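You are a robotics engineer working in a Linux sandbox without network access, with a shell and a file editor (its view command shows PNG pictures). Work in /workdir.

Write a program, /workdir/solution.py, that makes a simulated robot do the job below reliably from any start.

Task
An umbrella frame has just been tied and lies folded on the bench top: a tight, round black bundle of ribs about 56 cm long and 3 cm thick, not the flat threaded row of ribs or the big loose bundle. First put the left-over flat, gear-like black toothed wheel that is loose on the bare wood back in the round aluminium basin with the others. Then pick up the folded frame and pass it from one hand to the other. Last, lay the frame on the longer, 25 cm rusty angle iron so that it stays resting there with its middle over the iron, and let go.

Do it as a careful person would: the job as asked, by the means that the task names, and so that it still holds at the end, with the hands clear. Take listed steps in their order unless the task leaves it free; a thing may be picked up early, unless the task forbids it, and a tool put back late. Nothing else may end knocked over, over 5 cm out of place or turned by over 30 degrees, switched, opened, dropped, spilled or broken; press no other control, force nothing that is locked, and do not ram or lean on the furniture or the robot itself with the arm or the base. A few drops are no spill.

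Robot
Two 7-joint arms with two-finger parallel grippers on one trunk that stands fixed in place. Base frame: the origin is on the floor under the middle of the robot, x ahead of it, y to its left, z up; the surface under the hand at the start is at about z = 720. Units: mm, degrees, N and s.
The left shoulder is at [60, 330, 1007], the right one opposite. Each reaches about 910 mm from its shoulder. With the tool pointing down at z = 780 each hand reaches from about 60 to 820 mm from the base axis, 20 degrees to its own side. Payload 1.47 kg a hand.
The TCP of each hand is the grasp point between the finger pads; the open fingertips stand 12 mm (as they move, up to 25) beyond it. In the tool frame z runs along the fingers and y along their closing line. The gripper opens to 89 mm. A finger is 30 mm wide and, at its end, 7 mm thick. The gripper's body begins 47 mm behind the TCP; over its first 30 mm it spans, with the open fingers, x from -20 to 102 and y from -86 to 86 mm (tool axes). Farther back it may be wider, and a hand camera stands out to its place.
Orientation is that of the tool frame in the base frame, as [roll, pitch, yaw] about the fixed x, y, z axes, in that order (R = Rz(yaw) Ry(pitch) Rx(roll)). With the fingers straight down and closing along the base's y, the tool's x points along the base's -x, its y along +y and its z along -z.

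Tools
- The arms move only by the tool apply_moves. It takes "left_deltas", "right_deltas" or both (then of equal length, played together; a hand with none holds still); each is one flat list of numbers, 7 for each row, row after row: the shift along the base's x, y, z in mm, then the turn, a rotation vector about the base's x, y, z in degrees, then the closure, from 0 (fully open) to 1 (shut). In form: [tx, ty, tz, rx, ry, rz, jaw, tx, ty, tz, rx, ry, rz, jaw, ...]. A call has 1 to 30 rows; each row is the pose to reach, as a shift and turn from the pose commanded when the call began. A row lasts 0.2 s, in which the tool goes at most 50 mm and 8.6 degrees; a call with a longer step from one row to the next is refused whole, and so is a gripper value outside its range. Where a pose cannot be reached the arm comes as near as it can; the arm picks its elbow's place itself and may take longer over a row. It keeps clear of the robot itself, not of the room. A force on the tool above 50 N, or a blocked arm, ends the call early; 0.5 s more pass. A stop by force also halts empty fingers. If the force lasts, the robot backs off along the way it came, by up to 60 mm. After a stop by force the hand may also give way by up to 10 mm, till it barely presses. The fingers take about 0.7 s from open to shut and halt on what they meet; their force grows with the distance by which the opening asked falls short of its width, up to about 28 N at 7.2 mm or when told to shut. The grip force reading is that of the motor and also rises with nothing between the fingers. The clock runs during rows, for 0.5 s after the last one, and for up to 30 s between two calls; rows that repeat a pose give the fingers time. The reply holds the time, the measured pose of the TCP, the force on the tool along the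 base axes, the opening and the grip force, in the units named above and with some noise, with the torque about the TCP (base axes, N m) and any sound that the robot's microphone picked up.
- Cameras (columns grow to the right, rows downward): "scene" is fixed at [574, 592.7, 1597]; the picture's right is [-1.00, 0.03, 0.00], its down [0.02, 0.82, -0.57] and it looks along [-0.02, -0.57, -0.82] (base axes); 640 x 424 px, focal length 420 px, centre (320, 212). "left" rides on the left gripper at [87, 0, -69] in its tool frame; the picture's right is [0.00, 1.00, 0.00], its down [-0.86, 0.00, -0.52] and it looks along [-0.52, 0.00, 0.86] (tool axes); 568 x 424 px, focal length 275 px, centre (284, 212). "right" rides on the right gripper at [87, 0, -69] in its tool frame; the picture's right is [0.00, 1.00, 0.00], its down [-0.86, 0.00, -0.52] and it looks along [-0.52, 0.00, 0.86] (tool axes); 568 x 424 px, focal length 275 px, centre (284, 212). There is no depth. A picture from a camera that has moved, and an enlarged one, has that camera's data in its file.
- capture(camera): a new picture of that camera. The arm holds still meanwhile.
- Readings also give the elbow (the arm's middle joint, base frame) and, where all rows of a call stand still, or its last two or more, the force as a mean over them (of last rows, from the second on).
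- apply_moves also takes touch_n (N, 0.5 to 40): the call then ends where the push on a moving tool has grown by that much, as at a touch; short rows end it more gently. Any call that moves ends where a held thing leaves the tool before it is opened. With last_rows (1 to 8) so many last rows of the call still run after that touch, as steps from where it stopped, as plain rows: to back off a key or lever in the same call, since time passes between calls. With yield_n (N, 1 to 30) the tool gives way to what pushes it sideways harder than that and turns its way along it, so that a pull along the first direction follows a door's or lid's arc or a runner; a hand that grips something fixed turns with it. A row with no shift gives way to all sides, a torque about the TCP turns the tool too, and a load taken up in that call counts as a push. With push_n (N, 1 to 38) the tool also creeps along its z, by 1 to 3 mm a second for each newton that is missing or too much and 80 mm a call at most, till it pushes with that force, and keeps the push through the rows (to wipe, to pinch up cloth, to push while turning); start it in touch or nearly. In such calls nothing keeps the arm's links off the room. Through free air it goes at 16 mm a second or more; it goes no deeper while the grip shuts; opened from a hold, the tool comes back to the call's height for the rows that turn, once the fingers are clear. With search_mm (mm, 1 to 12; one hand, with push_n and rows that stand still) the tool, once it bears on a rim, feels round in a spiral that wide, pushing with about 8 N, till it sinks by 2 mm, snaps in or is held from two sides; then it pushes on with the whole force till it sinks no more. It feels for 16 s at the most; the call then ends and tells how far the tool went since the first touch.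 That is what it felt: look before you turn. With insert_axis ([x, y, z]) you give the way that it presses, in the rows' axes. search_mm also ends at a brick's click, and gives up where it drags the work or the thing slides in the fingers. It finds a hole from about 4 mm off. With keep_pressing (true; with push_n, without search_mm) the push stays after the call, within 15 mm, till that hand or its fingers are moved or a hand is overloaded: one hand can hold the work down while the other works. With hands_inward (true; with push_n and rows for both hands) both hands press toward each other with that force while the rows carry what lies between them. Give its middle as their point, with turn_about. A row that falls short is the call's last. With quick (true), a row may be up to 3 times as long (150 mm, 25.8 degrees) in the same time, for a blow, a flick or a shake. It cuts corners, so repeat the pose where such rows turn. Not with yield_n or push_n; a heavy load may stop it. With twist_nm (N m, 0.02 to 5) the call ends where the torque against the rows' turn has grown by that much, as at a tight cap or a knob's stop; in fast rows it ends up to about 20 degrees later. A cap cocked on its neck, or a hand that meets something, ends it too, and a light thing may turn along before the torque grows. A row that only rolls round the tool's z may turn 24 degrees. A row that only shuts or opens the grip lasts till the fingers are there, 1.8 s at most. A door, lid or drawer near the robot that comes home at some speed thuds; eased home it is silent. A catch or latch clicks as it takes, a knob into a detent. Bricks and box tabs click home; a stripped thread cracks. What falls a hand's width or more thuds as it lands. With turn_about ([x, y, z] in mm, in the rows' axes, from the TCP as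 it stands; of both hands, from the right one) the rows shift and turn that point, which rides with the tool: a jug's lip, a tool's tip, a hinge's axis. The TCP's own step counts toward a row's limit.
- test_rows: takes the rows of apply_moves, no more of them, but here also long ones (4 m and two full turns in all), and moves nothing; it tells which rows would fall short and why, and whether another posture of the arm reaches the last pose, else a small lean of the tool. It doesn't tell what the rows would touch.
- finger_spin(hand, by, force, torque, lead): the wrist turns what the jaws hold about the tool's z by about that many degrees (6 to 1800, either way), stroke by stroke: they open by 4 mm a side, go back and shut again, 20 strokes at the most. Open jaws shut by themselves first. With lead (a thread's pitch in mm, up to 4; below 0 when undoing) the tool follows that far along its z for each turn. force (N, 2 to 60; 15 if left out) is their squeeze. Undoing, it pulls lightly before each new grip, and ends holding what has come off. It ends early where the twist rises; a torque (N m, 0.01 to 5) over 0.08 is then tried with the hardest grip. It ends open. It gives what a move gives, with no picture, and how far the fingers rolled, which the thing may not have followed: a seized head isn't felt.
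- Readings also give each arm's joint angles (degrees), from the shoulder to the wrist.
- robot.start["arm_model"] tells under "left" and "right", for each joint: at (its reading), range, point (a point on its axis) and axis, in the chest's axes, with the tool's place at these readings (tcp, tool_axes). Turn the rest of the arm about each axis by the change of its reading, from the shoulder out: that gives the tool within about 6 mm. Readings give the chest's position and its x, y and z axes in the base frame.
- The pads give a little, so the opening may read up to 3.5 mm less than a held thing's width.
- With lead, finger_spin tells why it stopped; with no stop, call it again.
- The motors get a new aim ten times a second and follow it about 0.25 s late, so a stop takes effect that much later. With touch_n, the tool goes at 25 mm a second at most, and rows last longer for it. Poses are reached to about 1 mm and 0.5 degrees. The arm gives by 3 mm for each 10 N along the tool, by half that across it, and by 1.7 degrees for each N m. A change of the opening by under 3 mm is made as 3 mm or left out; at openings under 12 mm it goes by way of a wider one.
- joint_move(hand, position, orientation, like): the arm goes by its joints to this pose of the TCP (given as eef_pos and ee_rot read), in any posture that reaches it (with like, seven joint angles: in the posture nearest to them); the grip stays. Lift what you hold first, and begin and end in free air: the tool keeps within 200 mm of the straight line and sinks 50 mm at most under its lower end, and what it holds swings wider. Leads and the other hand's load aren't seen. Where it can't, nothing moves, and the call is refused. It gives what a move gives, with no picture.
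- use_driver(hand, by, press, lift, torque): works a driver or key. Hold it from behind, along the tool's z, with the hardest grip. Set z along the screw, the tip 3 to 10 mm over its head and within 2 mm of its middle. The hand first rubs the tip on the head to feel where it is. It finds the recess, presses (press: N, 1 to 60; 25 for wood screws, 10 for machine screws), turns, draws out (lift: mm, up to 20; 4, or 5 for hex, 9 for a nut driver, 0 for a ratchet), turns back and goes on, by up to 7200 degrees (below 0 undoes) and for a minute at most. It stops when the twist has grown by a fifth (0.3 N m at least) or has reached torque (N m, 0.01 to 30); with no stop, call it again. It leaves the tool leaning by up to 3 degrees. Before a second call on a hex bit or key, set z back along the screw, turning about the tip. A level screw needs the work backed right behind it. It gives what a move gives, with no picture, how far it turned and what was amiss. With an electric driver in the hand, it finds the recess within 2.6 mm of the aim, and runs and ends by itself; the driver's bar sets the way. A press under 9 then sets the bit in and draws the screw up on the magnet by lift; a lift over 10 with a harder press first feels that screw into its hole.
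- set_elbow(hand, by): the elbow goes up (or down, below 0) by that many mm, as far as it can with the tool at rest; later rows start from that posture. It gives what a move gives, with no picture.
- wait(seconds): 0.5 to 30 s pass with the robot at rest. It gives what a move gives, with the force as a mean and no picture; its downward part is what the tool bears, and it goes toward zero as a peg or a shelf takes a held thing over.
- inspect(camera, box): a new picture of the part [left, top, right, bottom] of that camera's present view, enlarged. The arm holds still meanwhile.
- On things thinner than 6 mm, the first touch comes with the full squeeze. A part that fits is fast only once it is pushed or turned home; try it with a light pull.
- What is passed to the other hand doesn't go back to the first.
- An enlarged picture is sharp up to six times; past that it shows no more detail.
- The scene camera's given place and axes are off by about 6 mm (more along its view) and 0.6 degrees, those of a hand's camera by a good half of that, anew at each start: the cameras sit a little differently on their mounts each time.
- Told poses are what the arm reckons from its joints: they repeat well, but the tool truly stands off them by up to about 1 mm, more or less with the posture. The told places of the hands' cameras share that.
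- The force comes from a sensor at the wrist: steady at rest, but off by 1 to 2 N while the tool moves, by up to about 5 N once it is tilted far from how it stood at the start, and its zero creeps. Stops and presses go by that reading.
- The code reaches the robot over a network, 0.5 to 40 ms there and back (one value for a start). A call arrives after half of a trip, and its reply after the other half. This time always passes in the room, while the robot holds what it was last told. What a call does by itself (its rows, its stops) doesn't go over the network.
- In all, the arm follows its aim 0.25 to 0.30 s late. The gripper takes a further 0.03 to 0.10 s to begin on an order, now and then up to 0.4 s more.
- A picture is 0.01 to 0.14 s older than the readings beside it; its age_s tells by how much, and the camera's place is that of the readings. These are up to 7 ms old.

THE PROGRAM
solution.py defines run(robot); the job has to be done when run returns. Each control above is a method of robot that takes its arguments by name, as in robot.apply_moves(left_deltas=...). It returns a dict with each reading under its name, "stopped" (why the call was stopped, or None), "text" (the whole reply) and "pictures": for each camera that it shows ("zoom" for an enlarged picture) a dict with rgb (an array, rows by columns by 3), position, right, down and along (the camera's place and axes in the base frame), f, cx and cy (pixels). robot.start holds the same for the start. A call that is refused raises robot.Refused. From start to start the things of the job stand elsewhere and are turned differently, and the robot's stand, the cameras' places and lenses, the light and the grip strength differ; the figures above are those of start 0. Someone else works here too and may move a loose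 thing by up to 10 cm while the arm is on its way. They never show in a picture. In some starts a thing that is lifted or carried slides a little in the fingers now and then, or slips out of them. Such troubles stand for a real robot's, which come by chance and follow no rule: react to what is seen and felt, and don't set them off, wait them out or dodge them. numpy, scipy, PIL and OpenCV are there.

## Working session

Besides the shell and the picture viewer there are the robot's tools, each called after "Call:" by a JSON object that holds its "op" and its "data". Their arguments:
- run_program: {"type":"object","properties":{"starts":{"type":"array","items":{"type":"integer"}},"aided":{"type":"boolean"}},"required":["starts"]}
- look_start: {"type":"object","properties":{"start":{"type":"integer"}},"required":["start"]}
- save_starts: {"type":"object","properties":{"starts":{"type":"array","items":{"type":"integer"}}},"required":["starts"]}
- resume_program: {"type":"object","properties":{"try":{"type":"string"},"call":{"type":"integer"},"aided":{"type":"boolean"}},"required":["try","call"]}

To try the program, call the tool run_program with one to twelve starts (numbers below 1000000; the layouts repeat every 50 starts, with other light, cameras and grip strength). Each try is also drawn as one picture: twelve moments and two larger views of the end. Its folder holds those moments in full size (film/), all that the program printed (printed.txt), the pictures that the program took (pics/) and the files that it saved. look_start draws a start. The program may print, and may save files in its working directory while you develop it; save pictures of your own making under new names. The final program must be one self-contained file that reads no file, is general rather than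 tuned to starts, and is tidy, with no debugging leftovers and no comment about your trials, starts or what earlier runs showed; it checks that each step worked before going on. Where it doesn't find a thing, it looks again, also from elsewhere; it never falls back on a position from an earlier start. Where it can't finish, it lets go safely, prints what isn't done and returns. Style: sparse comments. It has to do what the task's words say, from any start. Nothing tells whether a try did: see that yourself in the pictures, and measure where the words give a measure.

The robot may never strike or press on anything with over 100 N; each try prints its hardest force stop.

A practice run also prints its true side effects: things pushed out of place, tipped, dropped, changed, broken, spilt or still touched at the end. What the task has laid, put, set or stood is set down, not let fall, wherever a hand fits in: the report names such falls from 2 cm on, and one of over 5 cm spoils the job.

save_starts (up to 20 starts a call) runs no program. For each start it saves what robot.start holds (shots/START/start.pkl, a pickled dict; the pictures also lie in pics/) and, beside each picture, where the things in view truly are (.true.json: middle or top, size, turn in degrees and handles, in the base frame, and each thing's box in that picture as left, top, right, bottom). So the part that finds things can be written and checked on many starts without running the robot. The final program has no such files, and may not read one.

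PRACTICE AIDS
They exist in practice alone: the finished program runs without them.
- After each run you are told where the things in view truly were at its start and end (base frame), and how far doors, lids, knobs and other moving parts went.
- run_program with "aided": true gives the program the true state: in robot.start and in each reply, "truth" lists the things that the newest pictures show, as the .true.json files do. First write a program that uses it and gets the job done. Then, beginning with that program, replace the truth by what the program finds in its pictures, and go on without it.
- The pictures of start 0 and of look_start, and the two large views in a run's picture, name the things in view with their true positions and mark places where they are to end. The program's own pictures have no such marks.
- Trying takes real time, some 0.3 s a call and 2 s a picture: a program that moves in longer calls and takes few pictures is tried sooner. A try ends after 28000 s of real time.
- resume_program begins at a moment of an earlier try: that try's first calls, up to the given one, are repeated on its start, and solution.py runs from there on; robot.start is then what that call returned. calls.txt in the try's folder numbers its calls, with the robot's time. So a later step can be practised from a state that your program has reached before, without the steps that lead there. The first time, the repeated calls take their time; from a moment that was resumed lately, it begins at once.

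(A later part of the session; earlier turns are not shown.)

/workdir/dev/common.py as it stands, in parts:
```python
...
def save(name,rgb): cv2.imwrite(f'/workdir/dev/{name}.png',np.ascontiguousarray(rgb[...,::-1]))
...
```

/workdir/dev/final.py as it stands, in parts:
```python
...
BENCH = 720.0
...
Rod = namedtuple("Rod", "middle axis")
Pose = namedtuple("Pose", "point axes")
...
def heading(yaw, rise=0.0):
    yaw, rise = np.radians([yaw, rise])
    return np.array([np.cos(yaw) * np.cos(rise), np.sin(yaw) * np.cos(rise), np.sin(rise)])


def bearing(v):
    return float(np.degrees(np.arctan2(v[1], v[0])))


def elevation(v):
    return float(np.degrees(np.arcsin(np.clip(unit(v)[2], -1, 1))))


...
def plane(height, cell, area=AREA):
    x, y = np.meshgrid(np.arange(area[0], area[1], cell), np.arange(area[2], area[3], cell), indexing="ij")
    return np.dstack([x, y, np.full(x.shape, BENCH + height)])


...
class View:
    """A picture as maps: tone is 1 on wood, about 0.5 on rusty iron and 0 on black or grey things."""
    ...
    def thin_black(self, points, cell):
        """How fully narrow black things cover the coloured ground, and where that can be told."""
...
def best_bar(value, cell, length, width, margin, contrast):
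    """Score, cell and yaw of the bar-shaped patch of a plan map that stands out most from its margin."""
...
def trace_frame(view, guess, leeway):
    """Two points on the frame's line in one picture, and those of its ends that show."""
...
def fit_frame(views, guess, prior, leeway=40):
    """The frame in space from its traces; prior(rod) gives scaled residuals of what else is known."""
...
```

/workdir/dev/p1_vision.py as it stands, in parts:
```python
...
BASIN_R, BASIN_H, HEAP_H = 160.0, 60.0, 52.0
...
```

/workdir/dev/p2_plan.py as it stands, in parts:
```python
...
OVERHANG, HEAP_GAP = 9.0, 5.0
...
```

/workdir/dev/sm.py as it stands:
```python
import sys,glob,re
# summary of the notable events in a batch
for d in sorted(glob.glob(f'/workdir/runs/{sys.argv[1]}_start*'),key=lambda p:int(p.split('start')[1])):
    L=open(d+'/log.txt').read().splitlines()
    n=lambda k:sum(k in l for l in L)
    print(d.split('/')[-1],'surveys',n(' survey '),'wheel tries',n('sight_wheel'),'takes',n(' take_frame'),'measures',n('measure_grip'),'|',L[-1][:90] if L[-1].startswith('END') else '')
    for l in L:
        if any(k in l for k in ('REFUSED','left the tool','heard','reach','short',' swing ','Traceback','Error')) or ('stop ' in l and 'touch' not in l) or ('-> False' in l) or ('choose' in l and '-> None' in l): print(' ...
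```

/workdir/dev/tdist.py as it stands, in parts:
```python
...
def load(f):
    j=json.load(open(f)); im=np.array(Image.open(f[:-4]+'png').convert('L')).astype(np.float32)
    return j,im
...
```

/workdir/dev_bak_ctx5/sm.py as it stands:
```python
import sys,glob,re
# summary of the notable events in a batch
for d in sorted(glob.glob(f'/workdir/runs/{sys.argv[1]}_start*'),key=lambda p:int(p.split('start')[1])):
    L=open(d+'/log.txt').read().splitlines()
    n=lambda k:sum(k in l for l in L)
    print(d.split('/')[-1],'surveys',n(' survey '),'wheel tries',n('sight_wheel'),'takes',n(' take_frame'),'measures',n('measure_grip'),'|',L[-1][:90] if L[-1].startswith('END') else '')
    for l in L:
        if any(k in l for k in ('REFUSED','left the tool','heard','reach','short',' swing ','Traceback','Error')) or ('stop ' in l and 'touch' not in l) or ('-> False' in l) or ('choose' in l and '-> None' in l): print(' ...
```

Call:
{"op": "run_program", "data": {"starts": [212,201,204,205,207,209,213,215], "aided": true}}

```text
start 212: the program ran to its end; ended at 135 s after 82 calls; force stops 0; side effects: none; picture: runs/037_start212/film.png
truly, at the start (base frame, mm): fallen notch middle [592.0, -71.0, 726.0], turned -102.0 degrees; aluminium basin middle [600.0, 248.0, 750.0], turned -90.0 degrees; folded umbrella frame middle [440.0, -170.0, 733.0], turned -90.0 degrees; angle iron rest middle [758.0, -141.0, 734.0], turned -99.0 degrees; threaded umbrella rib middle [337.0, 172.0, 722.0], turned 95.0 degrees; threaded umbrella rib middle [332.0, 171.0, 722.0], turned 95.0 degrees; threaded umbrella rib middle [327.0, 171.0, 722.0], turned 95.0 degrees; threaded umbrella rib middle [322.0, 171.0, 722.0], turned 95.0 degrees; threaded umbrella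 rib middle [318.0, 170.0, 722.0], turned 95.0 degrees; threaded umbrella rib middle [313.0, 170.0, 722.0], turned 95.0 degrees; threaded umbrella rib middle [308.0, 169.0, 722.0], turned 95.0 degrees; threaded umbrella rib middle [303.0, 169.0, 722.0], turned 95.0 degrees; yellow long-shanked nippers middle [425.0, 326.0, 725.0], turned -107.0 degrees; handle of the yellow long-shanked nippers middle [395.0, 331.0, 725.0], turned to 15.0 degrees (shut 0.0, open 15.0); stretcher middle [325.0, 315.0, 724.0], turned to -0.0 degrees (shut 0.0, open 165.0); stretcher middle [320.0, 315.0, 724.0], turned to -0.0 degrees (shut 0.0, open 165.0)
truly, at the end (base frame, mm): fallen notch middle [528.0, 248.0, 781.0], turned -84.0 degrees; aluminium basin middle [600.0, 248.0, 750.0], turned -90.0 degrees; folded umbrella frame middle [749.0, -128.0, 760.0], turned 167.0 degrees; angle iron rest middle [758.0, -141.0, 734.0], turned -99.0 degrees; yellow long-shanked nippers middle [425.0, 326.0, 725.0], turned -107.0 degrees; threaded umbrella rib middle [337.0, 172.0, 722.0], turned 95.0 degrees; threaded umbrella rib middle [332.0, 171.0, 722.0], turned 95.0 degrees; handle of the yellow long-shanked nippers middle [395.0, 331.0, 725.0], turned to 15.0 degrees (shut 0.0, open 15.0); threaded umbrella rib middle [327.0, 171.0, 722.0], turned 95.0 degrees; threaded umbrella rib middle [322.0, 171.0, 722.0], turned 95.0 degrees; threaded umbrella rib middle [318.0, 170.0, 722.0], turned 95.0 degrees; threaded umbrella rib middle [313.0, 170.0, 722.0], turned 95.0 degrees; threaded umbrella rib middle [308.0, 169.0, 722.0], turned 95.0 degrees; threaded umbrella rib middle [303.0, 169.0, 722.0], turned 95.0 degrees
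truly, parts that move: handle of the yellow long-shanked nippers turns from 0 (shut) to 15 (open) degrees: 15 at the start, 15 to 15 on the way, 15 at the end; stretcher turns from 0 (shut) to 165 (open) degrees: -0 at the start, -0 to -0 on the way, -0 at the end; stretcher turns from 0 (shut) to 165 (open) degrees: -0 at the start, -0 to -0 on the way, -0 at the end; stretcher turns from 0 (shut) to 165 (open) degrees: -0 at the start, -0 to -0 on the way, -0 at the end; stretcher turns from 0 (shut) to 165 (open) degrees: -0 at the start, -0 to -0 on the way, -0 at the end; stretcher turns from 0 (shut) to 165 (open) degrees: -0 at the start, -0 to -0 on the way, -0 at the end; stretcher turns from 0 (shut) to 165 (open) degrees: -0 at the start, -0 to -0 on the way, -0 at the end; stretcher turns from 0 (shut) to 165 (open) degrees: -0 at the start, -0 to -0 on the way, -0 at the end
END across -10.9 along -11.4 z 760 skew -4 tilt 6 wheel r 72 z 781

start 201: the program ran to its end; ended at 155 s after 96 calls; force stops 0; side effects: none; picture: runs/037_start201/film.png
truly, at the start (base frame, mm): fallen notch middle [676.0, -123.0, 726.0], turned -167.0 degrees; aluminium basin middle [550.0, 248.0, 750.0], turned -90.0 degrees; folded umbrella frame middle [390.0, -170.0, 733.0], turned -90.0 degrees; angle iron rest middle [541.0, -462.0, 734.0], turned -159.0 degrees; threaded umbrella rib middle [287.0, 172.0, 722.0], turned 95.0 degrees; threaded umbrella rib middle [282.0, 171.0, 722.0], turned 95.0 degrees; threaded umbrella rib middle [277.0, 171.0, 722.0], turned 95.0 degrees; threaded umbrella rib middle [272.0, 171.0, 722.0], turned 95.0 degrees; threaded umbrella rib middle [268.0, 170.0, 722.0], turned 95.0 degrees; threaded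 umbrella rib middle [263.0, 170.0, 722.0], turned 95.0 degrees; threaded umbrella rib middle [258.0, 169.0, 722.0], turned 95.0 degrees; threaded umbrella rib middle [253.0, 169.0, 722.0], turned 95.0 degrees; yellow long-shanked nippers middle [375.0, 326.0, 725.0], turned -107.0 degrees; handle of the yellow long-shanked nippers middle [345.0, 331.0, 725.0], turned to 15.0 degrees (shut 0.0, open 15.0); stretcher middle [275.0, 315.0, 724.0], turned to -0.0 degrees (shut 0.0, open 165.0); stretcher middle [270.0, 315.0, 724.0], turned to -0.0 degrees (shut 0.0, open 165.0)
truly, at the end (base frame, mm): fallen notch middle [482.0, 222.0, 781.0], turned -136.0 degrees; aluminium basin middle [550.0, 248.0, 750.0], turned -90.0 degrees; folded umbrella frame middle [541.0, -459.0, 761.0], turned -75.0 degrees; angle iron rest middle [541.0, -462.0, 734.0], turned -159.0 degrees; microfibre cloth middle [882.0, -282.0, 723.0], its own corners [[783.0, -179.0, 725.0], [778.0, -376.0, 723.0], [976.0, -382.0, 723.0], [981.0, -185.0, 724.0]], 100% lying open; threaded umbrella rib middle [287.0, 172.0, 722.0], turned 95.0 degrees
truly, parts that move: handle of the yellow long-shanked nippers turns from 0 (shut) to 15 (open) degrees: 15 at the start, 15 to 15 on the way, 15 at the end; stretcher turns from 0 (shut) to 165 (open) degrees: -0 at the start, -0 to -0 on the way, -0 at the end; stretcher turns from 0 (shut) to 165 (open) degrees: -0 at the start, -0 to -0 on the way, -0 at the end; spare end of the tie wire of the set turns from -130 (shut) to 130 (open) degrees: 0 at the start, 0 to 0 on the way, -0 at the end; spare end of the tie wire of the set turns from -130 (shut) to 130 (open) degrees: 0 at the start, 0 to 0 on the way, 0 at the end; spare end of the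 tie wire of the set turns from -130 (shut) to 130 (open) degrees: 0 at the start, 0 to 0 on the way, 0 at the end; spare end of the tie wire of the set turns from -130 (shut) to 130 (open) degrees: 0 at the start, 0 to 0 on the way, 0 at the end
END across -2.8 along -1.1 z 761 skew -6 tilt 6 wheel r 73 z 781

start 204: the program ran to its end; ended at 126 s after 76 calls; force stops 0; side effects: none; picture: runs/037_start204/film.png
truly, at the start (base frame, mm): fallen notch middle [587.0, -14.0, 726.0], turned 177.0 degrees; aluminium basin middle [600.0, 248.0, 750.0], turned -90.0 degrees; folded umbrella frame middle [440.0, -170.0, 733.0], turned -90.0 degrees; angle iron rest middle [662.0, -274.0, 734.0], turned 160.0 degrees; threaded umbrella rib middle [337.0, 172.0, 722.0], turned 95.0 degrees; threaded umbrella rib middle [332.0, 171.0, 722.0], turned 95.0 degrees; threaded umbrella rib middle [327.0, 171.0, 722.0], turned 95.0 degrees; threaded umbrella rib middle [322.0, 171.0, 722.0], turned 95.0 degrees; threaded umbrella rib middle [318.0, 170.0, 722.0], turned 95.0 degrees; threaded umbrella rib middle [313.0, 170.0, 722.0], turned 95.0 degrees; threaded umbrella rib middle [308.0, 169.0, 722.0], turned 95.0 degrees; threaded umbrella rib middle [303.0, 169.0, 722.0], turned 95.0 degrees; stretcher middle [325.0, 315.0, 724.0], turned to -0.0 degrees (shut 0.0, open 165.0); stretcher middle [320.0, 315.0, 724.0], turned to -0.0 degrees (shut 0.0, open 165.0); stretcher middle [315.0, 315.0, 724.0], turned to -0.0 degrees (shut 0.0, open 165.0); stretcher middle [310.0, 314.0, 724.0], turned to -0.0 degrees (shut 0.0, open 165.0)
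truly, at the end (base frame, mm): fallen notch middle [589.0, 148.0, 775.0], turned -168.0 degrees; aluminium basin middle [600.0, 248.0, 750.0], turned -90.0 degrees; folded umbrella frame middle [660.0, -263.0, 760.0], turned -104.0 degrees; angle iron rest middle [662.0, -274.0, 734.0], turned 160.0 degrees; yellow long-shanked nippers middle [425.0, 326.0, 725.0], turned -107.0 degrees; threaded umbrella rib middle [337.0, 172.0, 722.0], turned 95.0 degrees; threaded umbrella rib middle [332.0, 171.0, 722.0], turned 95.0 degrees; handle of the yellow long-shanked nippers middle [395.0, 331.0, 725.0], turned to 15.0 degrees (shut 0.0, open 15.0); threaded umbrella rib middle [327.0, 171.0, 722.0], turned 95.0 degrees; threaded umbrella rib middle [322.0, 171.0, 722.0], turned 95.0 degrees; threaded umbrella rib middle [318.0, 170.0, 722.0], turned 95.0 degrees; threaded umbrella rib middle [313.0, 170.0, 722.0], turned 95.0 degrees; threaded umbrella rib middle [308.0, 169.0, 722.0], turned 95.0 degrees; threaded umbrella rib middle [303.0, 169.0, 722.0], turned 95.0 degrees
truly, parts that move: stretcher turns from 0 (shut) to 165 (open) degrees: -0 at the start, -0 to -0 on the way, -0 at the end; stretcher turns from 0 (shut) to 165 (open) degrees: -0 at the start, -0 to -0 on the way, -0 at the end; stretcher turns from 0 (shut) to 165 (open) degrees: -0 at the start, -0 to -0 on the way, -0 at the end; stretcher turns from 0 (shut) to 165 (open) degrees: -0 at the start, -0 to -0 on the way, -0 at the end; handle of the yellow long-shanked nippers turns from 0 (shut) to 15 (open) degrees: 15 at the start, 15 to 15 on the way, 15 at the end; stretcher turns from 0 (shut) to 165 (open) degrees: -0 at the start, -0 to -0 on the way, -0 at the end; stretcher turns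 from 0 (shut) to 165 (open) degrees: -0 at the start, -0 to -0 on the way, -0 at the end; spare end of the tie wire of the set turns from -130 (shut) to 130 (open) degrees: 0 at the start, 0 to 0 on the way, 0 at the end
END across -9.7 along 5.6 z 760 skew 6 tilt 6 wheel r 101 z 775

start 205: the program ran to its end; ended at 138 s after 85 calls; force stops 0; side effects: none; picture: runs/037_start205/film.png
truly, at the start (base frame, mm): fallen notch middle [397.0, 40.0, 726.0], turned -94.0 degrees; aluminium basin middle [600.0, 248.0, 750.0], turned -90.0 degrees; folded umbrella frame middle [440.0, -170.0, 733.0], turned -90.0 degrees; angle iron rest middle [525.0, -173.0, 734.0], turned -86.0 degrees; yellow long-shanked nippers middle [425.0, 326.0, 725.0], turned -107.0 degrees; handle of the yellow long-shanked nippers middle [395.0, 331.0, 725.0], turned to 15.0 degrees (shut 0.0, open 15.0); clear rivet box middle [424.0, 464.0, 732.0], turned -98.0 degrees; stretcher middle [325.0, 315.0, 724.0], turned to -0.0 degrees (shut 0.0, open 165.0); stretcher middle [320.0, 315.0, 724.0], turned to -0.0 degrees (shut 0.0, open 165.0); stretcher middle [315.0, 315.0, 724.0], turned to -0.0 degrees (shut 0.0, open 165.0); stretcher middle [310.0, 314.0, 724.0], turned to -0.0 degrees (shut 0.0, open 165.0); stretcher middle [305.0, 314.0, 724.0], turned to -0.0 degrees (shut 0.0, open 165.0); stretcher middle [300.0, 313.0, 724.0], turned to -0.0 degrees (shut 0.0, open 165.0); stretcher middle [296.0, 313.0, 724.0], turned to -0.0 degrees (shut 0.0, open 165.0); stretcher middle [291.0, 313.0, 724.0], turned to -0.0 degrees (shut 0.0, open 165.0); threaded umbrella rib middle [337.0, 172.0, 722.0], turned 95.0 degrees
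truly, at the end (base frame, mm): fallen notch middle [586.0, 151.0, 773.0], turned -84.0 degrees; aluminium basin middle [600.0, 248.0, 750.0], turned -90.0 degrees; folded umbrella frame middle [538.0, -176.0, 760.0], turned 0.0 degrees; angle iron rest middle [525.0, -173.0, 734.0], turned -86.0 degrees; handle of the yellow long-shanked nippers middle [395.0, 331.0, 725.0], turned to 15.0 degrees (shut 0.0, open 15.0); yellow long-shanked nippers middle [425.0, 326.0, 725.0], turned -107.0 degrees; stretcher middle [325.0, 315.0, 724.0], turned to -0.0 degrees (shut 0.0, open 165.0); stretcher middle [320.0, 315.0, 724.0], turned to -0.0 degrees (shut 0.0, open 165.0); stretcher middle [315.0, 315.0, 724.0], turned to -0.0 degrees (shut 0.0, open 165.0); stretcher middle [310.0, 314.0, 724.0], turned to -0.0 degrees (shut 0.0, open 165.0); stretcher middle [305.0, 314.0, 724.0], turned to -0.0 degrees (shut 0.0, open 165.0); stretcher middle [300.0, 313.0, 724.0], turned to -0.0 degrees (shut 0.0, open 165.0); stretcher middle [296.0, 313.0, 724.0], turned to -0.0 degrees (shut 0.0, open 165.0); stretcher middle [291.0, 313.0, 724.0], turned to -0.0 degrees (shut 0.0, open 165.0); clear rivet box middle [424.0, 464.0, 732.0], turned -98.0 degrees; threaded umbrella rib middle [337.0, 172.0, 722.0], turned 95.0 degrees
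truly, parts that move: handle of the yellow long-shanked nippers turns from 0 (shut) to 15 (open) degrees: 15 at the start, 15 to 15 on the way, 15 at the end; stretcher turns from 0 (shut) to 165 (open) degrees: -0 at the start, -0 to -0 on the way, -0 at the end; stretcher turns from 0 (shut) to 165 (open) degrees: -0 at the start, -0 to -0 on the way, -0 at the end; stretcher turns from 0 (shut) to 165 (open) degrees: -0 at the start, -0 to -0 on the way, -0 at the end; stretcher turns from 0 (shut) to 165 (open) degrees: -0 at the start, -0 to -0 on the way, -0 at the end; stretcher turns from 0 (shut) to 165 (open) degrees: -0 at the start, -0 to -0 on the way, -0 at the end; stretcher turns from 0 (shut) to 165 (open) degrees: -0 at the start, -0 to -0 on the way, -0 at the end; stretcher turns from 0 (shut) to 165 (open) degrees: -0 at the start, -0 to -0 on the way, -0 at the end
Stopped (no frame or no iron in sight): the frame is not on the iron.
END across 12.8 along 3.9 z 760 skew -4 tilt 6 wheel r 98 z 773

start 207: the program ran to its end; ended at 130 s after 77 calls; force stops 0; side effects: none; picture: runs/037_start207/film.png
truly, at the start (base frame, mm): fallen notch middle [448.0, 5.0, 726.0], turned -110.0 degrees; aluminium basin middle [650.0, 248.0, 750.0], turned -90.0 degrees; folded umbrella frame middle [490.0, -170.0, 733.0], turned -90.0 degrees; angle iron rest middle [702.0, -128.0, 734.0], turned 29.0 degrees; threaded umbrella rib middle [387.0, 172.0, 722.0], turned 95.0 degrees; threaded umbrella rib middle [382.0, 172.0, 722.0], turned 95.0 degrees; threaded umbrella rib middle [377.0, 171.0, 722.0], turned 95.0 degrees; threaded umbrella rib middle [372.0, 171.0, 722.0], turned 95.0 degrees; threaded umbrella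 rib middle [367.0, 170.0, 722.0], turned 95.0 degrees; threaded umbrella rib middle [363.0, 170.0, 722.0], turned 95.0 degrees; threaded umbrella rib middle [358.0, 169.0, 722.0], turned 95.0 degrees; stretcher middle [375.0, 316.0, 724.0], turned to -0.0 degrees (shut 0.0, open 165.0); stretcher middle [370.0, 315.0, 724.0], turned to -0.0 degrees (shut 0.0, open 165.0); threaded umbrella rib middle [353.0, 169.0, 722.0], turned 95.0 degrees; stretcher middle [365.0, 315.0, 724.0], turned to -0.0 degrees (shut 0.0, open 165.0); stretcher middle [360.0, 314.0, 724.0], turned to -0.0 degrees (shut 0.0, open 165.0)
truly, at the end (base frame, mm): fallen notch middle [635.0, 150.0, 775.0], turned -78.0 degrees; aluminium basin middle [650.0, 248.0, 750.0], turned -90.0 degrees; folded umbrella frame middle [695.0, -117.0, 760.0], turned -46.0 degrees; angle iron rest middle [702.0, -128.0, 734.0], turned 29.0 degrees; yellow long-shanked nippers middle [475.0, 326.0, 725.0], turned -107.0 degrees; threaded umbrella rib middle [387.0, 172.0, 722.0], turned 95.0 degrees; threaded umbrella rib middle [382.0, 172.0, 722.0], turned 95.0 degrees; threaded umbrella rib middle [377.0, 171.0, 722.0], turned 95.0 degrees; threaded umbrella rib middle [372.0, 171.0, 722.0], turned 95.0 degrees; threaded umbrella rib middle [367.0, 170.0, 722.0], turned 95.0 degrees; threaded umbrella rib middle [363.0, 170.0, 722.0], turned 95.0 degrees; handle of the yellow long-shanked nippers middle [444.0, 331.0, 725.0], turned to 15.0 degrees (shut 0.0, open 15.0); threaded umbrella rib middle [358.0, 169.0, 722.0], turned 95.0 degrees; threaded umbrella rib middle [353.0, 169.0, 722.0], turned 95.0 degrees; stretcher middle [375.0, 316.0, 724.0], turned to -0.0 degrees (shut 0.0, open 165.0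); stretcher middle [370.0, 315.0, 724.0], turned to -0.0 degrees (shut 0.0, open 165.0)
truly, parts that move: stretcher turns from 0 (shut) to 165 (open) degrees: -0 at the start, -0 to -0 on the way, -0 at the end; stretcher turns from 0 (shut) to 165 (open) degrees: -0 at the start, -0 to -0 on the way, -0 at the end; stretcher turns from 0 (shut) to 165 (open) degrees: -0 at the start, -0 to -0 on the way, -0 at the end; stretcher turns from 0 (shut) to 165 (open) degrees: -0 at the start, -0 to -0 on the way, -0 at the end; stretcher turns from 0 (shut) to 165 (open) degrees: -0 at the start, -0 to -0 on the way, -0 at the end; stretcher turns from 0 (shut) to 165 (open) degrees: -0 at the start, -0 to -0 on the way, -0 at the end; stretcher turns from 0 (shut) to 165 (open) degrees: -0 at the start, -0 to -0 on the way, -0 at the end; stretcher turns from 0 (shut) to 165 (open) degrees: -0 at the start, -0 to -0 on the way, -0 at the end
END across 13.0 along -0.8 z 760 skew 15 tilt 6 wheel r 99 z 775

start 209: the program ran to its end; ended at 136 s after 81 calls; force stops 0; side effects: none; picture: runs/037_start209/film.png
truly, at the start (base frame, mm): fallen notch middle [446.0, -203.0, 726.0], turned -112.0 degrees; aluminium basin middle [550.0, 198.0, 750.0], turned -90.0 degrees; folded umbrella frame middle [390.0, -220.0, 733.0], turned -90.0 degrees; angle iron rest middle [600.0, -117.0, 734.0], turned 6.0 degrees; yellow long-shanked nippers middle [375.0, 276.0, 725.0], turned -107.0 degrees; handle of the yellow long-shanked nippers middle [345.0, 281.0, 725.0], turned to 15.0 degrees (shut 0.0, open 15.0); threaded umbrella rib middle [287.0, 122.0, 722.0], turned 95.0 degrees; threaded umbrella rib middle [282.0, 121.0, 722.0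], turned 95.0 degrees; threaded umbrella rib middle [277.0, 121.0, 722.0], turned 95.0 degrees; threaded umbrella rib middle [272.0, 121.0, 722.0], turned 95.0 degrees; threaded umbrella rib middle [268.0, 120.0, 722.0], turned 95.0 degrees; threaded umbrella rib middle [263.0, 120.0, 722.0], turned 95.0 degrees; threaded umbrella rib middle [258.0, 119.0, 722.0], turned 95.0 degrees; threaded umbrella rib middle [253.0, 119.0, 722.0], turned 95.0 degrees; stretcher middle [246.0, 263.0, 724.0], turned to -0.0 degrees (shut 0.0, open 165.0); stretcher middle [241.0, 263.0, 724.0], turned to -0.0 degrees (shut 0.0, open 165.0)
truly, at the end (base frame, mm): fallen notch middle [538.0, 107.0, 780.0], turned -101.0 degrees; aluminium basin middle [550.0, 198.0, 750.0], turned -90.0 degrees; folded umbrella frame middle [598.0, -126.0, 760.0], turned -120.0 degrees; angle iron rest middle [600.0, -117.0, 734.0], turned 6.0 degrees; handle of the yellow long-shanked nippers middle [345.0, 281.0, 725.0], turned to 15.0 degrees (shut 0.0, open 15.0); microfibre cloth middle [882.0, -332.0, 723.0], its own corners [[783.0, -229.0, 725.0], [778.0, -426.0, 723.0], [976.0, -432.0, 723.0], [981.0, -235.0, 724.0]], 100% lying open; grey-green phone middle [705.0, 435.0, 738.0], turned -79.0 degrees; threaded umbrella rib middle [287.0, 122.0, 722.0], turned 95.0 degrees
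truly, parts that move: handle of the yellow long-shanked nippers turns from 0 (shut) to 15 (open) degrees: 15 at the start, 15 to 15 on the way, 15 at the end; stretcher turns from 0 (shut) to 165 (open) degrees: -0 at the start, -0 to -0 on the way, -0 at the end; stretcher turns from 0 (shut) to 165 (open) degrees: -0 at the start, -0 to -0 on the way, -0 at the end; stretcher turns from 0 (shut) to 165 (open) degrees: -0 at the start, -0 to -0 on the way, -0 at the end; stretcher turns from 0 (shut) to 165 (open) degrees: -0 at the start, -0 to -0 on the way, -0 at the end; spare end of the tie wire of the set turns from -130 (shut) to 130 (open) degrees: 0 at the start, 0 to 0 on the way, -0 at the end; stretcher turns from 0 (shut) to 165 (open) degrees: -0 at the start, -0 to -0 on the way, -0 at the end; stretcher turns from 0 (shut) to 165 (open) degrees: -0 at the start, -0 to -0 on the way, -0 at the end
END across -8.7 along -2.9 z 760 skew -36 tilt 7 wheel r 92 z 780

start 213: the program ran to its end; ended at 134 s after 82 calls; force stops 0; side effects: none; picture: runs/037_start213/film.png
truly, at the start (base frame, mm): fallen notch middle [645.0, 29.0, 726.0], turned 168.0 degrees; aluminium basin middle [600.0, 298.0, 750.0], turned -90.0 degrees; folded umbrella frame middle [440.0, -120.0, 733.0], turned -90.0 degrees; angle iron rest middle [782.0, -54.0, 734.0], turned -8.0 degrees; threaded umbrella rib middle [337.0, 222.0, 722.0], turned 95.0 degrees; threaded umbrella rib middle [332.0, 221.0, 722.0], turned 95.0 degrees; threaded umbrella rib middle [327.0, 221.0, 722.0], turned 95.0 degrees; threaded umbrella rib middle [322.0, 221.0, 722.0], turned 95.0 degrees; threaded umbrella rib middle [318.0, 220.0, 722.0], turned 95.0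 degrees; threaded umbrella rib middle [313.0, 220.0, 722.0], turned 95.0 degrees; threaded umbrella rib middle [308.0, 219.0, 722.0], turned 95.0 degrees; threaded umbrella rib middle [303.0, 219.0, 722.0], turned 95.0 degrees; yellow long-shanked nippers middle [425.0, 376.0, 725.0], turned -107.0 degrees; handle of the yellow long-shanked nippers middle [395.0, 381.0, 725.0], turned to 15.0 degrees (shut 0.0, open 15.0); stretcher middle [325.0, 365.0, 724.0], turned to -0.0 degrees (shut 0.0, open 165.0); stretcher middle [320.0, 365.0, 724.0], turned to -0.0 degrees (shut 0.0, open 165.0)
truly, at the end (base frame, mm): fallen notch middle [666.0, 362.0, 779.0], turned 138.0 degrees; aluminium basin middle [600.0, 298.0, 750.0], turned -90.0 degrees; folded umbrella frame middle [778.0, -58.0, 761.0], turned -103.0 degrees; angle iron rest middle [782.0, -54.0, 734.0], turned -8.0 degrees; threaded umbrella rib middle [337.0, 222.0, 722.0], turned 95.0 degrees; yellow long-shanked nippers middle [425.0, 376.0, 725.0], turned -107.0 degrees; threaded umbrella rib middle [332.0, 221.0, 722.0], turned 95.0 degrees; threaded umbrella rib middle [327.0, 221.0, 722.0], turned 95.0 degrees; threaded umbrella rib middle [322.0, 221.0, 722.0], turned 95.0 degrees; threaded umbrella rib middle [318.0, 220.0, 722.0], turned 95.0 degrees; threaded umbrella rib middle [313.0, 220.0, 722.0], turned 95.0 degrees; threaded umbrella rib middle [308.0, 219.0, 722.0], turned 95.0 degrees; threaded umbrella rib middle [303.0, 219.0, 722.0], turned 95.0 degrees; handle of the yellow long-shanked nippers middle [395.0, 381.0, 725.0], turned to 15.0 degrees (shut 0.0, open 15.0)
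truly, parts that move: handle of the yellow long-shanked nippers turns from 0 (shut) to 15 (open) degrees: 15 at the start, 15 to 15 on the way, 15 at the end; stretcher turns from 0 (shut) to 165 (open) degrees: -0 at the start, -0 to -0 on the way, -0 at the end; stretcher turns from 0 (shut) to 165 (open) degrees: -0 at the start, -0 to -0 on the way, -0 at the end; stretcher turns from 0 (shut) to 165 (open) degrees: -0 at the start, -0 to -0 on the way, -0 at the end; stretcher turns from 0 (shut) to 165 (open) degrees: -0 at the start, -0 to -0 on the way, -0 at the end; stretcher turns from 0 (shut) to 165 (open) degrees: -0 at the start, -0 to -0 on the way, -0 at the end; spare end of the tie wire of the set turns from -130 (shut) to 130 (open) degrees: 0 at the start, 0 to 0 on the way, 0 at the end; spare end of the tie wire of the set turns from -130 (shut) to 130 (open) degrees: 0 at the start, 0 to 0 on the way, -0 at the end
END across -4.5 along -3.4 z 761 skew -5 tilt 6 wheel r 92 z 779

start 215: the program ran to its end; ended at 125 s after 76 calls; force stops 0; side effects: none; picture: runs/037_start215/film.png
truly, at the start (base frame, mm): fallen notch middle [403.0, 189.0, 726.0], turned -51.0 degrees; aluminium basin middle [600.0, 298.0, 750.0], turned -90.0 degrees; folded umbrella frame middle [440.0, -120.0, 733.0], turned -90.0 degrees; angle iron rest middle [663.0, -308.0, 734.0], turned 155.0 degrees; threaded umbrella rib middle [337.0, 222.0, 722.0], turned 95.0 degrees; threaded umbrella rib middle [332.0, 221.0, 722.0], turned 95.0 degrees; threaded umbrella rib middle [327.0, 221.0, 722.0], turned 95.0 degrees; threaded umbrella rib middle [322.0, 221.0, 722.0], turned 95.0 degrees; threaded umbrella rib middle [318.0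, 220.0, 722.0], turned 95.0 degrees; threaded umbrella rib middle [313.0, 220.0, 722.0], turned 95.0 degrees; threaded umbrella rib middle [308.0, 219.0, 722.0], turned 95.0 degrees; threaded umbrella rib middle [303.0, 219.0, 722.0], turned 95.0 degrees; yellow long-shanked nippers middle [425.0, 376.0, 725.0], turned -107.0 degrees; handle of the yellow long-shanked nippers middle [395.0, 381.0, 725.0], turned to 15.0 degrees (shut 0.0, open 15.0); stretcher middle [325.0, 365.0, 724.0], turned to -0.0 degrees (shut 0.0, open 165.0); stretcher middle [320.0, 365.0, 724.0], turned to -0.0 degrees (shut 0.0, open 165.0)
truly, at the end (base frame, mm): fallen notch middle [521.0, 286.0, 779.0], turned -14.0 degrees; aluminium basin middle [600.0, 298.0, 750.0], turned -90.0 degrees; folded umbrella frame middle [661.0, -297.0, 760.0], turned -110.0 degrees; angle iron rest middle [663.0, -308.0, 734.0], turned 155.0 degrees; threaded umbrella rib middle [337.0, 222.0, 722.0], turned 95.0 degrees; yellow long-shanked nippers middle [425.0, 376.0, 725.0], turned -107.0 degrees; threaded umbrella rib middle [332.0, 221.0, 722.0], turned 95.0 degrees; threaded umbrella rib middle [327.0, 221.0, 722.0], turned 95.0 degrees; threaded umbrella rib middle [322.0, 221.0, 722.0], turned 95.0 degrees; threaded umbrella rib middle [318.0, 220.0, 722.0], turned 95.0 degrees; threaded umbrella rib middle [313.0, 220.0, 722.0], turned 95.0 degrees; threaded umbrella rib middle [308.0, 219.0, 722.0], turned 95.0 degrees; threaded umbrella rib middle [303.0, 219.0, 722.0], turned 95.0 degrees; handle of the yellow long-shanked nippers middle [395.0, 381.0, 725.0], turned to 15.0 degrees (shut 0.0, open 15.0)
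truly, parts that move: handle of the yellow long-shanked nippers turns from 0 (shut) to 15 (open) degrees: 15 at the start, 15 to 15 on the way, 15 at the end; stretcher turns from 0 (shut) to 165 (open) degrees: -0 at the start, -0 to -0 on the way, -0 at the end; stretcher turns from 0 (shut) to 165 (open) degrees: -0 at the start, -0 to -0 on the way, -0 at the end; stretcher turns from 0 (shut) to 165 (open) degrees: -0 at the start, -0 to -0 on the way, -0 at the end; stretcher turns from 0 (shut) to 165 (open) degrees: -0 at the start, -0 to -0 on the way, -0 at the end; stretcher turns from 0 (shut) to 165 (open) degrees: -0 at the start, -0 to -0 on the way, -0 at the end; stretcher turns from 0 (shut) to 165 (open) degrees: -0 at the start, -0 to -0 on the way, -0 at the end; spare end of the tie wire of the set turns from -130 (shut) to 130 (open) degrees: 0 at the start, 0 to 0 on the way, 0 at the end
END across -9.1 along 6.5 z 760 skew 5 tilt 6 wheel r 80 z 779
```

```bash
cd /workdir
python3 dev/sm.py 037; tail -12 runs/037_start205/log.txt | cut -c1-250; echo; grep -E "survey|take_|measure|carry|lay_|pass_|stop" runs/037_start201/log.txt | cut -c1-230; ls runs/037_start205/pics | grep png | tail -9 | tr '\n' ' '; cd dev; python3 tdist.py 037
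```

```text
037_start201 surveys 4 wheel tries 2 takes 1 measures 3 | END across -2.8 along -1.1 z 761 skew -6 tilt 6 wheel r 73 z 781
      #18 stop stopped in row 12 (right hand): the held thing left the tool; the commanded pose is now the measured one [320.6, 520.4, 1050.5] [607.6, 31.8, 798.6] 88.8 0.0
      #18 t26 set_wheel_down (right) -> False
037_start204 surveys 3 wheel tries 1 takes 1 measures 3 | END across -9.7 along 5.6 z 760 skew 6 tilt 6 wheel r 101 z 775
037_start205 surveys 3 wheel tries 1 takes 1 measures 3 | END across 12.8 along 3.9 z 760 skew -4 tilt 6 wheel r 98 z 773
      #85 t138 survey (fn) -> False (wheel None basin [600. 248. 780.] frame None iron Rod([ 526.8 -173.5  748. ] y95.3 e0.0) front 256.00)
037_start207 surveys 3 wheel tries 1 takes 1 measures 3 | END across 13.0 along -0.8 z 760 skew 15 tilt 6 wheel r 99 z 775
037_start209 surveys 3 wheel tries 2 takes 1 measures 3 | END across -8.7 along -2.9 z 760 skew -36 tilt 7 wheel r 92 z 780
037_start212 surveys 3 wheel tries 1 takes 1 measures 4 | END across -10.9 along -11.4 z 760 skew -4 tilt 6 wheel r 72 z 781
037_start213 surveys 3 wheel tries 3 takes 1 measures 3 | END across -4.5 along -3.4 z 761 skew -5 tilt 6 wheel r 92 z 779
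037_start215 surveys 3 wheel tries 1 takes 1 measures 3 | END across -9.1 along 6.5 z 760 skew 5 tilt 6 wheel r 80 z 779
#57 t89 choose (right fn) -> (0.09 Pose([ 608.8 -173.1  755.1] [180.   5.   0.]) (0 -5 1) 1 0) 
#57 t89 choose (left) -> (-0.44 Pose([ 550.  150. 1080.] [180.  20.  87.])) 
#59 t92 set_fingers (left 89) -> None 88.8
#61 t100 carry (right Rod([ 535.2 -173.5  795.1] y-179.7 e5.8) 0) -> True (([ -1.,  34.,  20.,  96., -12.,  57.,  23.]), 25.6)
#62 t100 measure_grip (right view) -> Rod([ 534.3 -172.9  821.7] y-179.6 e6.0) (Rod([-73.7  -0.    3. ] y-180.0 e-0.7) ((536.00 -173.00 818.00) 0.00 6 (777.00 859.00)))
   #64 stop touch [550.0, 150.1, 1080.1] [609.6, -175.5, 759.9] 88.8 25.6
#65 t104 measure_grip (right view) -> Rod([ 535.9 -176.   763.1] y-179.6 e6.3) (Rod([-73.7  -0.    3.7] y-180.0 e-1.0) ((538.00 -176.00 760.00) 0.00 6 (719.00 801.00)))
#66 t106 set_fingers (right 40) -> None 40.0
#67 t108 lay_frame (right) -> None 
#70 t115 set_fingers (right 89) -> None 88.8
#85 t138 survey (fn) -> False (wheel None basin [600. 248. 780.] frame None iron Rod([ 526.8 -173.5  748. ] y95.3 e0.0) front 256.00)
END across 12.8 along 3.9 z 760 skew -4 tilt 6 wheel r 98 z 773

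#8 t7 survey (fn) -> True (wheel [ 671.3 -128.8  726.5] basin [540. 244. 780.] frame Rod([ 391.6 -174.1  732.8] y90.9 e0.0) iron Rod([ 547.9 -464.4  748. ] y20.5 e0.0) front 212.00)
#16 t23 take_wheel (right) -> True 
   #18 stop stopped in row 12 (right hand): the held thing left the tool; the commanded pose is now the measured one [320.6, 520.4, 1050.5] [607.6, 31.8, 798.6] 88.8 0.0
#28 t39 survey (fn) -> True (wheel [633.3 -11.4 726.5] basin [544. 244. 780.] frame Rod([ 391.5 -172.4  732.9] y90.9 e0.0) iron Rod([ 548.1 -464.4  748. ] y20.5 e0.0) front 212.00)
#36 t56 take_wheel (left) -> True 
#59 t83 survey (fn) -> True (wheel None basin [544. 244. 780.] frame Rod([ 391.7 -173.4  732.8] y90.8 e0.0) iron Rod([ 548.  -464.8  748. ] y20.4 e0.0) front 212.00)
#67 t104 take_frame (left True) -> True (Rod([ 385.6 -171.7  732.8] y89.9 e0.0) Rod([-68.2  -0.   13.6] y180.0 e-0.1) ((390.00 -170.00 733.00) -90.00 0 (720.00 746.00)))
#68 t106 carry (left Rod([ 390.  -171.7  795. ] y-90.0 e0.0)) -> True (([ 53.,  26.,  -0., 110.,   0.,  44., 142.]), 26.0)
#70 t107 measure_grip (left view) -> Rod([ 389.2 -169.7  802.5] y-90.2 e-0.1) (Rod([-66.3  -0.    6.2] y180.0 e0.0) ((390.00 -170.00 795.00) -90.00 1 (782.00 809.00)))
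#76 t121 pass_frame (left) -> True 
#80 t130 carry (right Rod([ 545.6 -456.2  795.1] y105.4 e-5.8) 0) -> True (([-19.,  24.,  -0., 114.,  -7.,  38.,  60.]), 25.6)
#81 t130 measure_grip (right view) -> Rod([ 544.6 -447.8  794.7] y105.4 e-5.7) (Rod([-81.    0.    3.5] y180.0 e-0.1) ((547.00 -455.00 789.00) -75.00 6 (746.00 832.00)))
   #83 stop touch [549.8, -50.4, 1079.6] [560.8, -529.4, 777.6] 88.8 26.0
#84 t133 measure_grip (right view) -> Rod([ 539.  -449.7  765.8] y105.3 e-5.0) (Rod([-83.4  -0.    3.7] y180.0 e-0.6) ((542.00 -459.00 761.00) -75.00 5 (722.00 800.00)))
#86 t138 lay_frame (right) -> None 
#96 t155 survey (fn) -> True (wheel None basin [544. 244. 780.] frame Rod([ 546.4 -461.3  761.4] y105.8 e-5.9) iron Rod([ 547.7 -464.7  748. ] y20.6 e0.0) front 212.00)
081_left.png 090_left.png 091_right.png 094_left.png 095_right.png 099_left.png 100_right.png 104_left.png 105_right.png 037_start201 area 1141  r 73 z 781
037_start204 area 2380  r 101 z 775
037_start205 area 2799  r 98 z 773
037_start207 area 2428  r 99 z 775
037_start209 area 1476  r 92 z 780
037_start212 area 1366  r 72 z 781
037_start213 area 1829  r 92 z 779
037_start215 area 1586  r 80 z 779
```

```bash
cd /workdir/dev && cat > tlost.py <<'EOF'
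import json,sys,glob,numpy as np,cv2
from PIL import Image
exec(open('final.py').read())
def view_of(f,wood=None,opening=88.8):
    j=json.load(open(f)); j['rgb']=np.array(Image.open(f[:-4]+'png').convert('RGB'))
    C=np.array([j['right'],j['down'],j['along']]).T; T=np.array([[0,1,0],[-0.857,0,-0.515],[-0.515,0,0.857]]).T
    R=C@np.linalg.inv(T); u,_,v=np.linalg.svd(R); R=u@v
    return View(j,Pose(np.array(j['position'])-R@[87,0,-69],R),opening,wood)
def run_views(d,last):
    fs=sorted(f for f in glob.glob(d+'/pics/*.json') if not f.split('/')[-1].startswith('000'))
    wood={h:view_of([f for f in fs if h in f][0]).wood for h in ('left','right')}
    return fs[-last:],[view_of(f,wood['left' if 'left' in f else 'right']) for f in fs[-last:]]
if __name__=='__main__':
    fs,views=run_views('../runs/037_start205',8)
    np.set_printoptions(precision=1,suppress=True)
    def low(rod): return [(rod.middle[2]+e*rod.axis[2]-BENCH-26)/40 for e in (-280,280)]
    pts=plane(26,4.0); true=Rod(np.array([538,-176,760.]),heading(180,6))
    T=[]
    for f,v in zip(fs,views):
        cov=v.thin_black(pts,4.0)[0]
        score,at,yaw=best_bar(cov,4.0,560,18,(8,17),(1,0))
        s=fit_frame(views,Rod(pts[at],heading(yaw)),low) if score>0.25 else None
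        tr=trace_frame(v,true,24)
        print(f[-14:],round(score,2),pts[at],yaw,s and (s.rod.middle,round(bearing(s.rod.axis)),round(elevation(s.rod.axis)),round(s.length),s.has_end),'| true',tr and (tr[0][:,0],tr[1]))
    ims=[np.array(Image.open(f[:-4]+'png').convert('RGB')) for f in fs[:4]]
    Image.fromarray(np.vstack([np.hstack(ims[:2]),np.hstack(ims[2:])])).save('lost.png')
EOF
python3 tlost.py
```

```text
/090_left.json 0.72 [320. 144. 746.] 96.0 None | true (array([605.5, 253.7]), {})
091_right.json 0.62 [ 564. -176.  746.] 177.0 (array([ 594.1, -177.3,  750.7]), -180, 6, 2316, False) | true (array([703. , 293.2]), {})
/094_left.json 0.51 [1148.  124.  746.] 90.0 None | true (array([820.2, 569.9]), {})
095_right.json 0.59 [ 784. -184.  746.] 177.0 (array([ 721.9, -176.5,  736.5]), -180, 6, 2302, False) | true (array([832.4, 508.1]), {})
/099_left.json 0.72 [ 668. -176.  746.] 3.0 (array([ 654.8, -176.9,  743.9]), 0, -6, 2310, False) | true (array([820.3, 398.9]), {})
100_right.json 0.09 [1032. -512.  746.] 87.0 None | true None
/104_left.json 0.31 [1148.  376.  746.] 90.0 None | true None
105_right.json 0.86 [ 552. -180.  746.] 0.0 (array([ 587. , -177.3,  751.5]), 0, -6, 2514, False) | true (array([826.4, 281.5]), {})
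```

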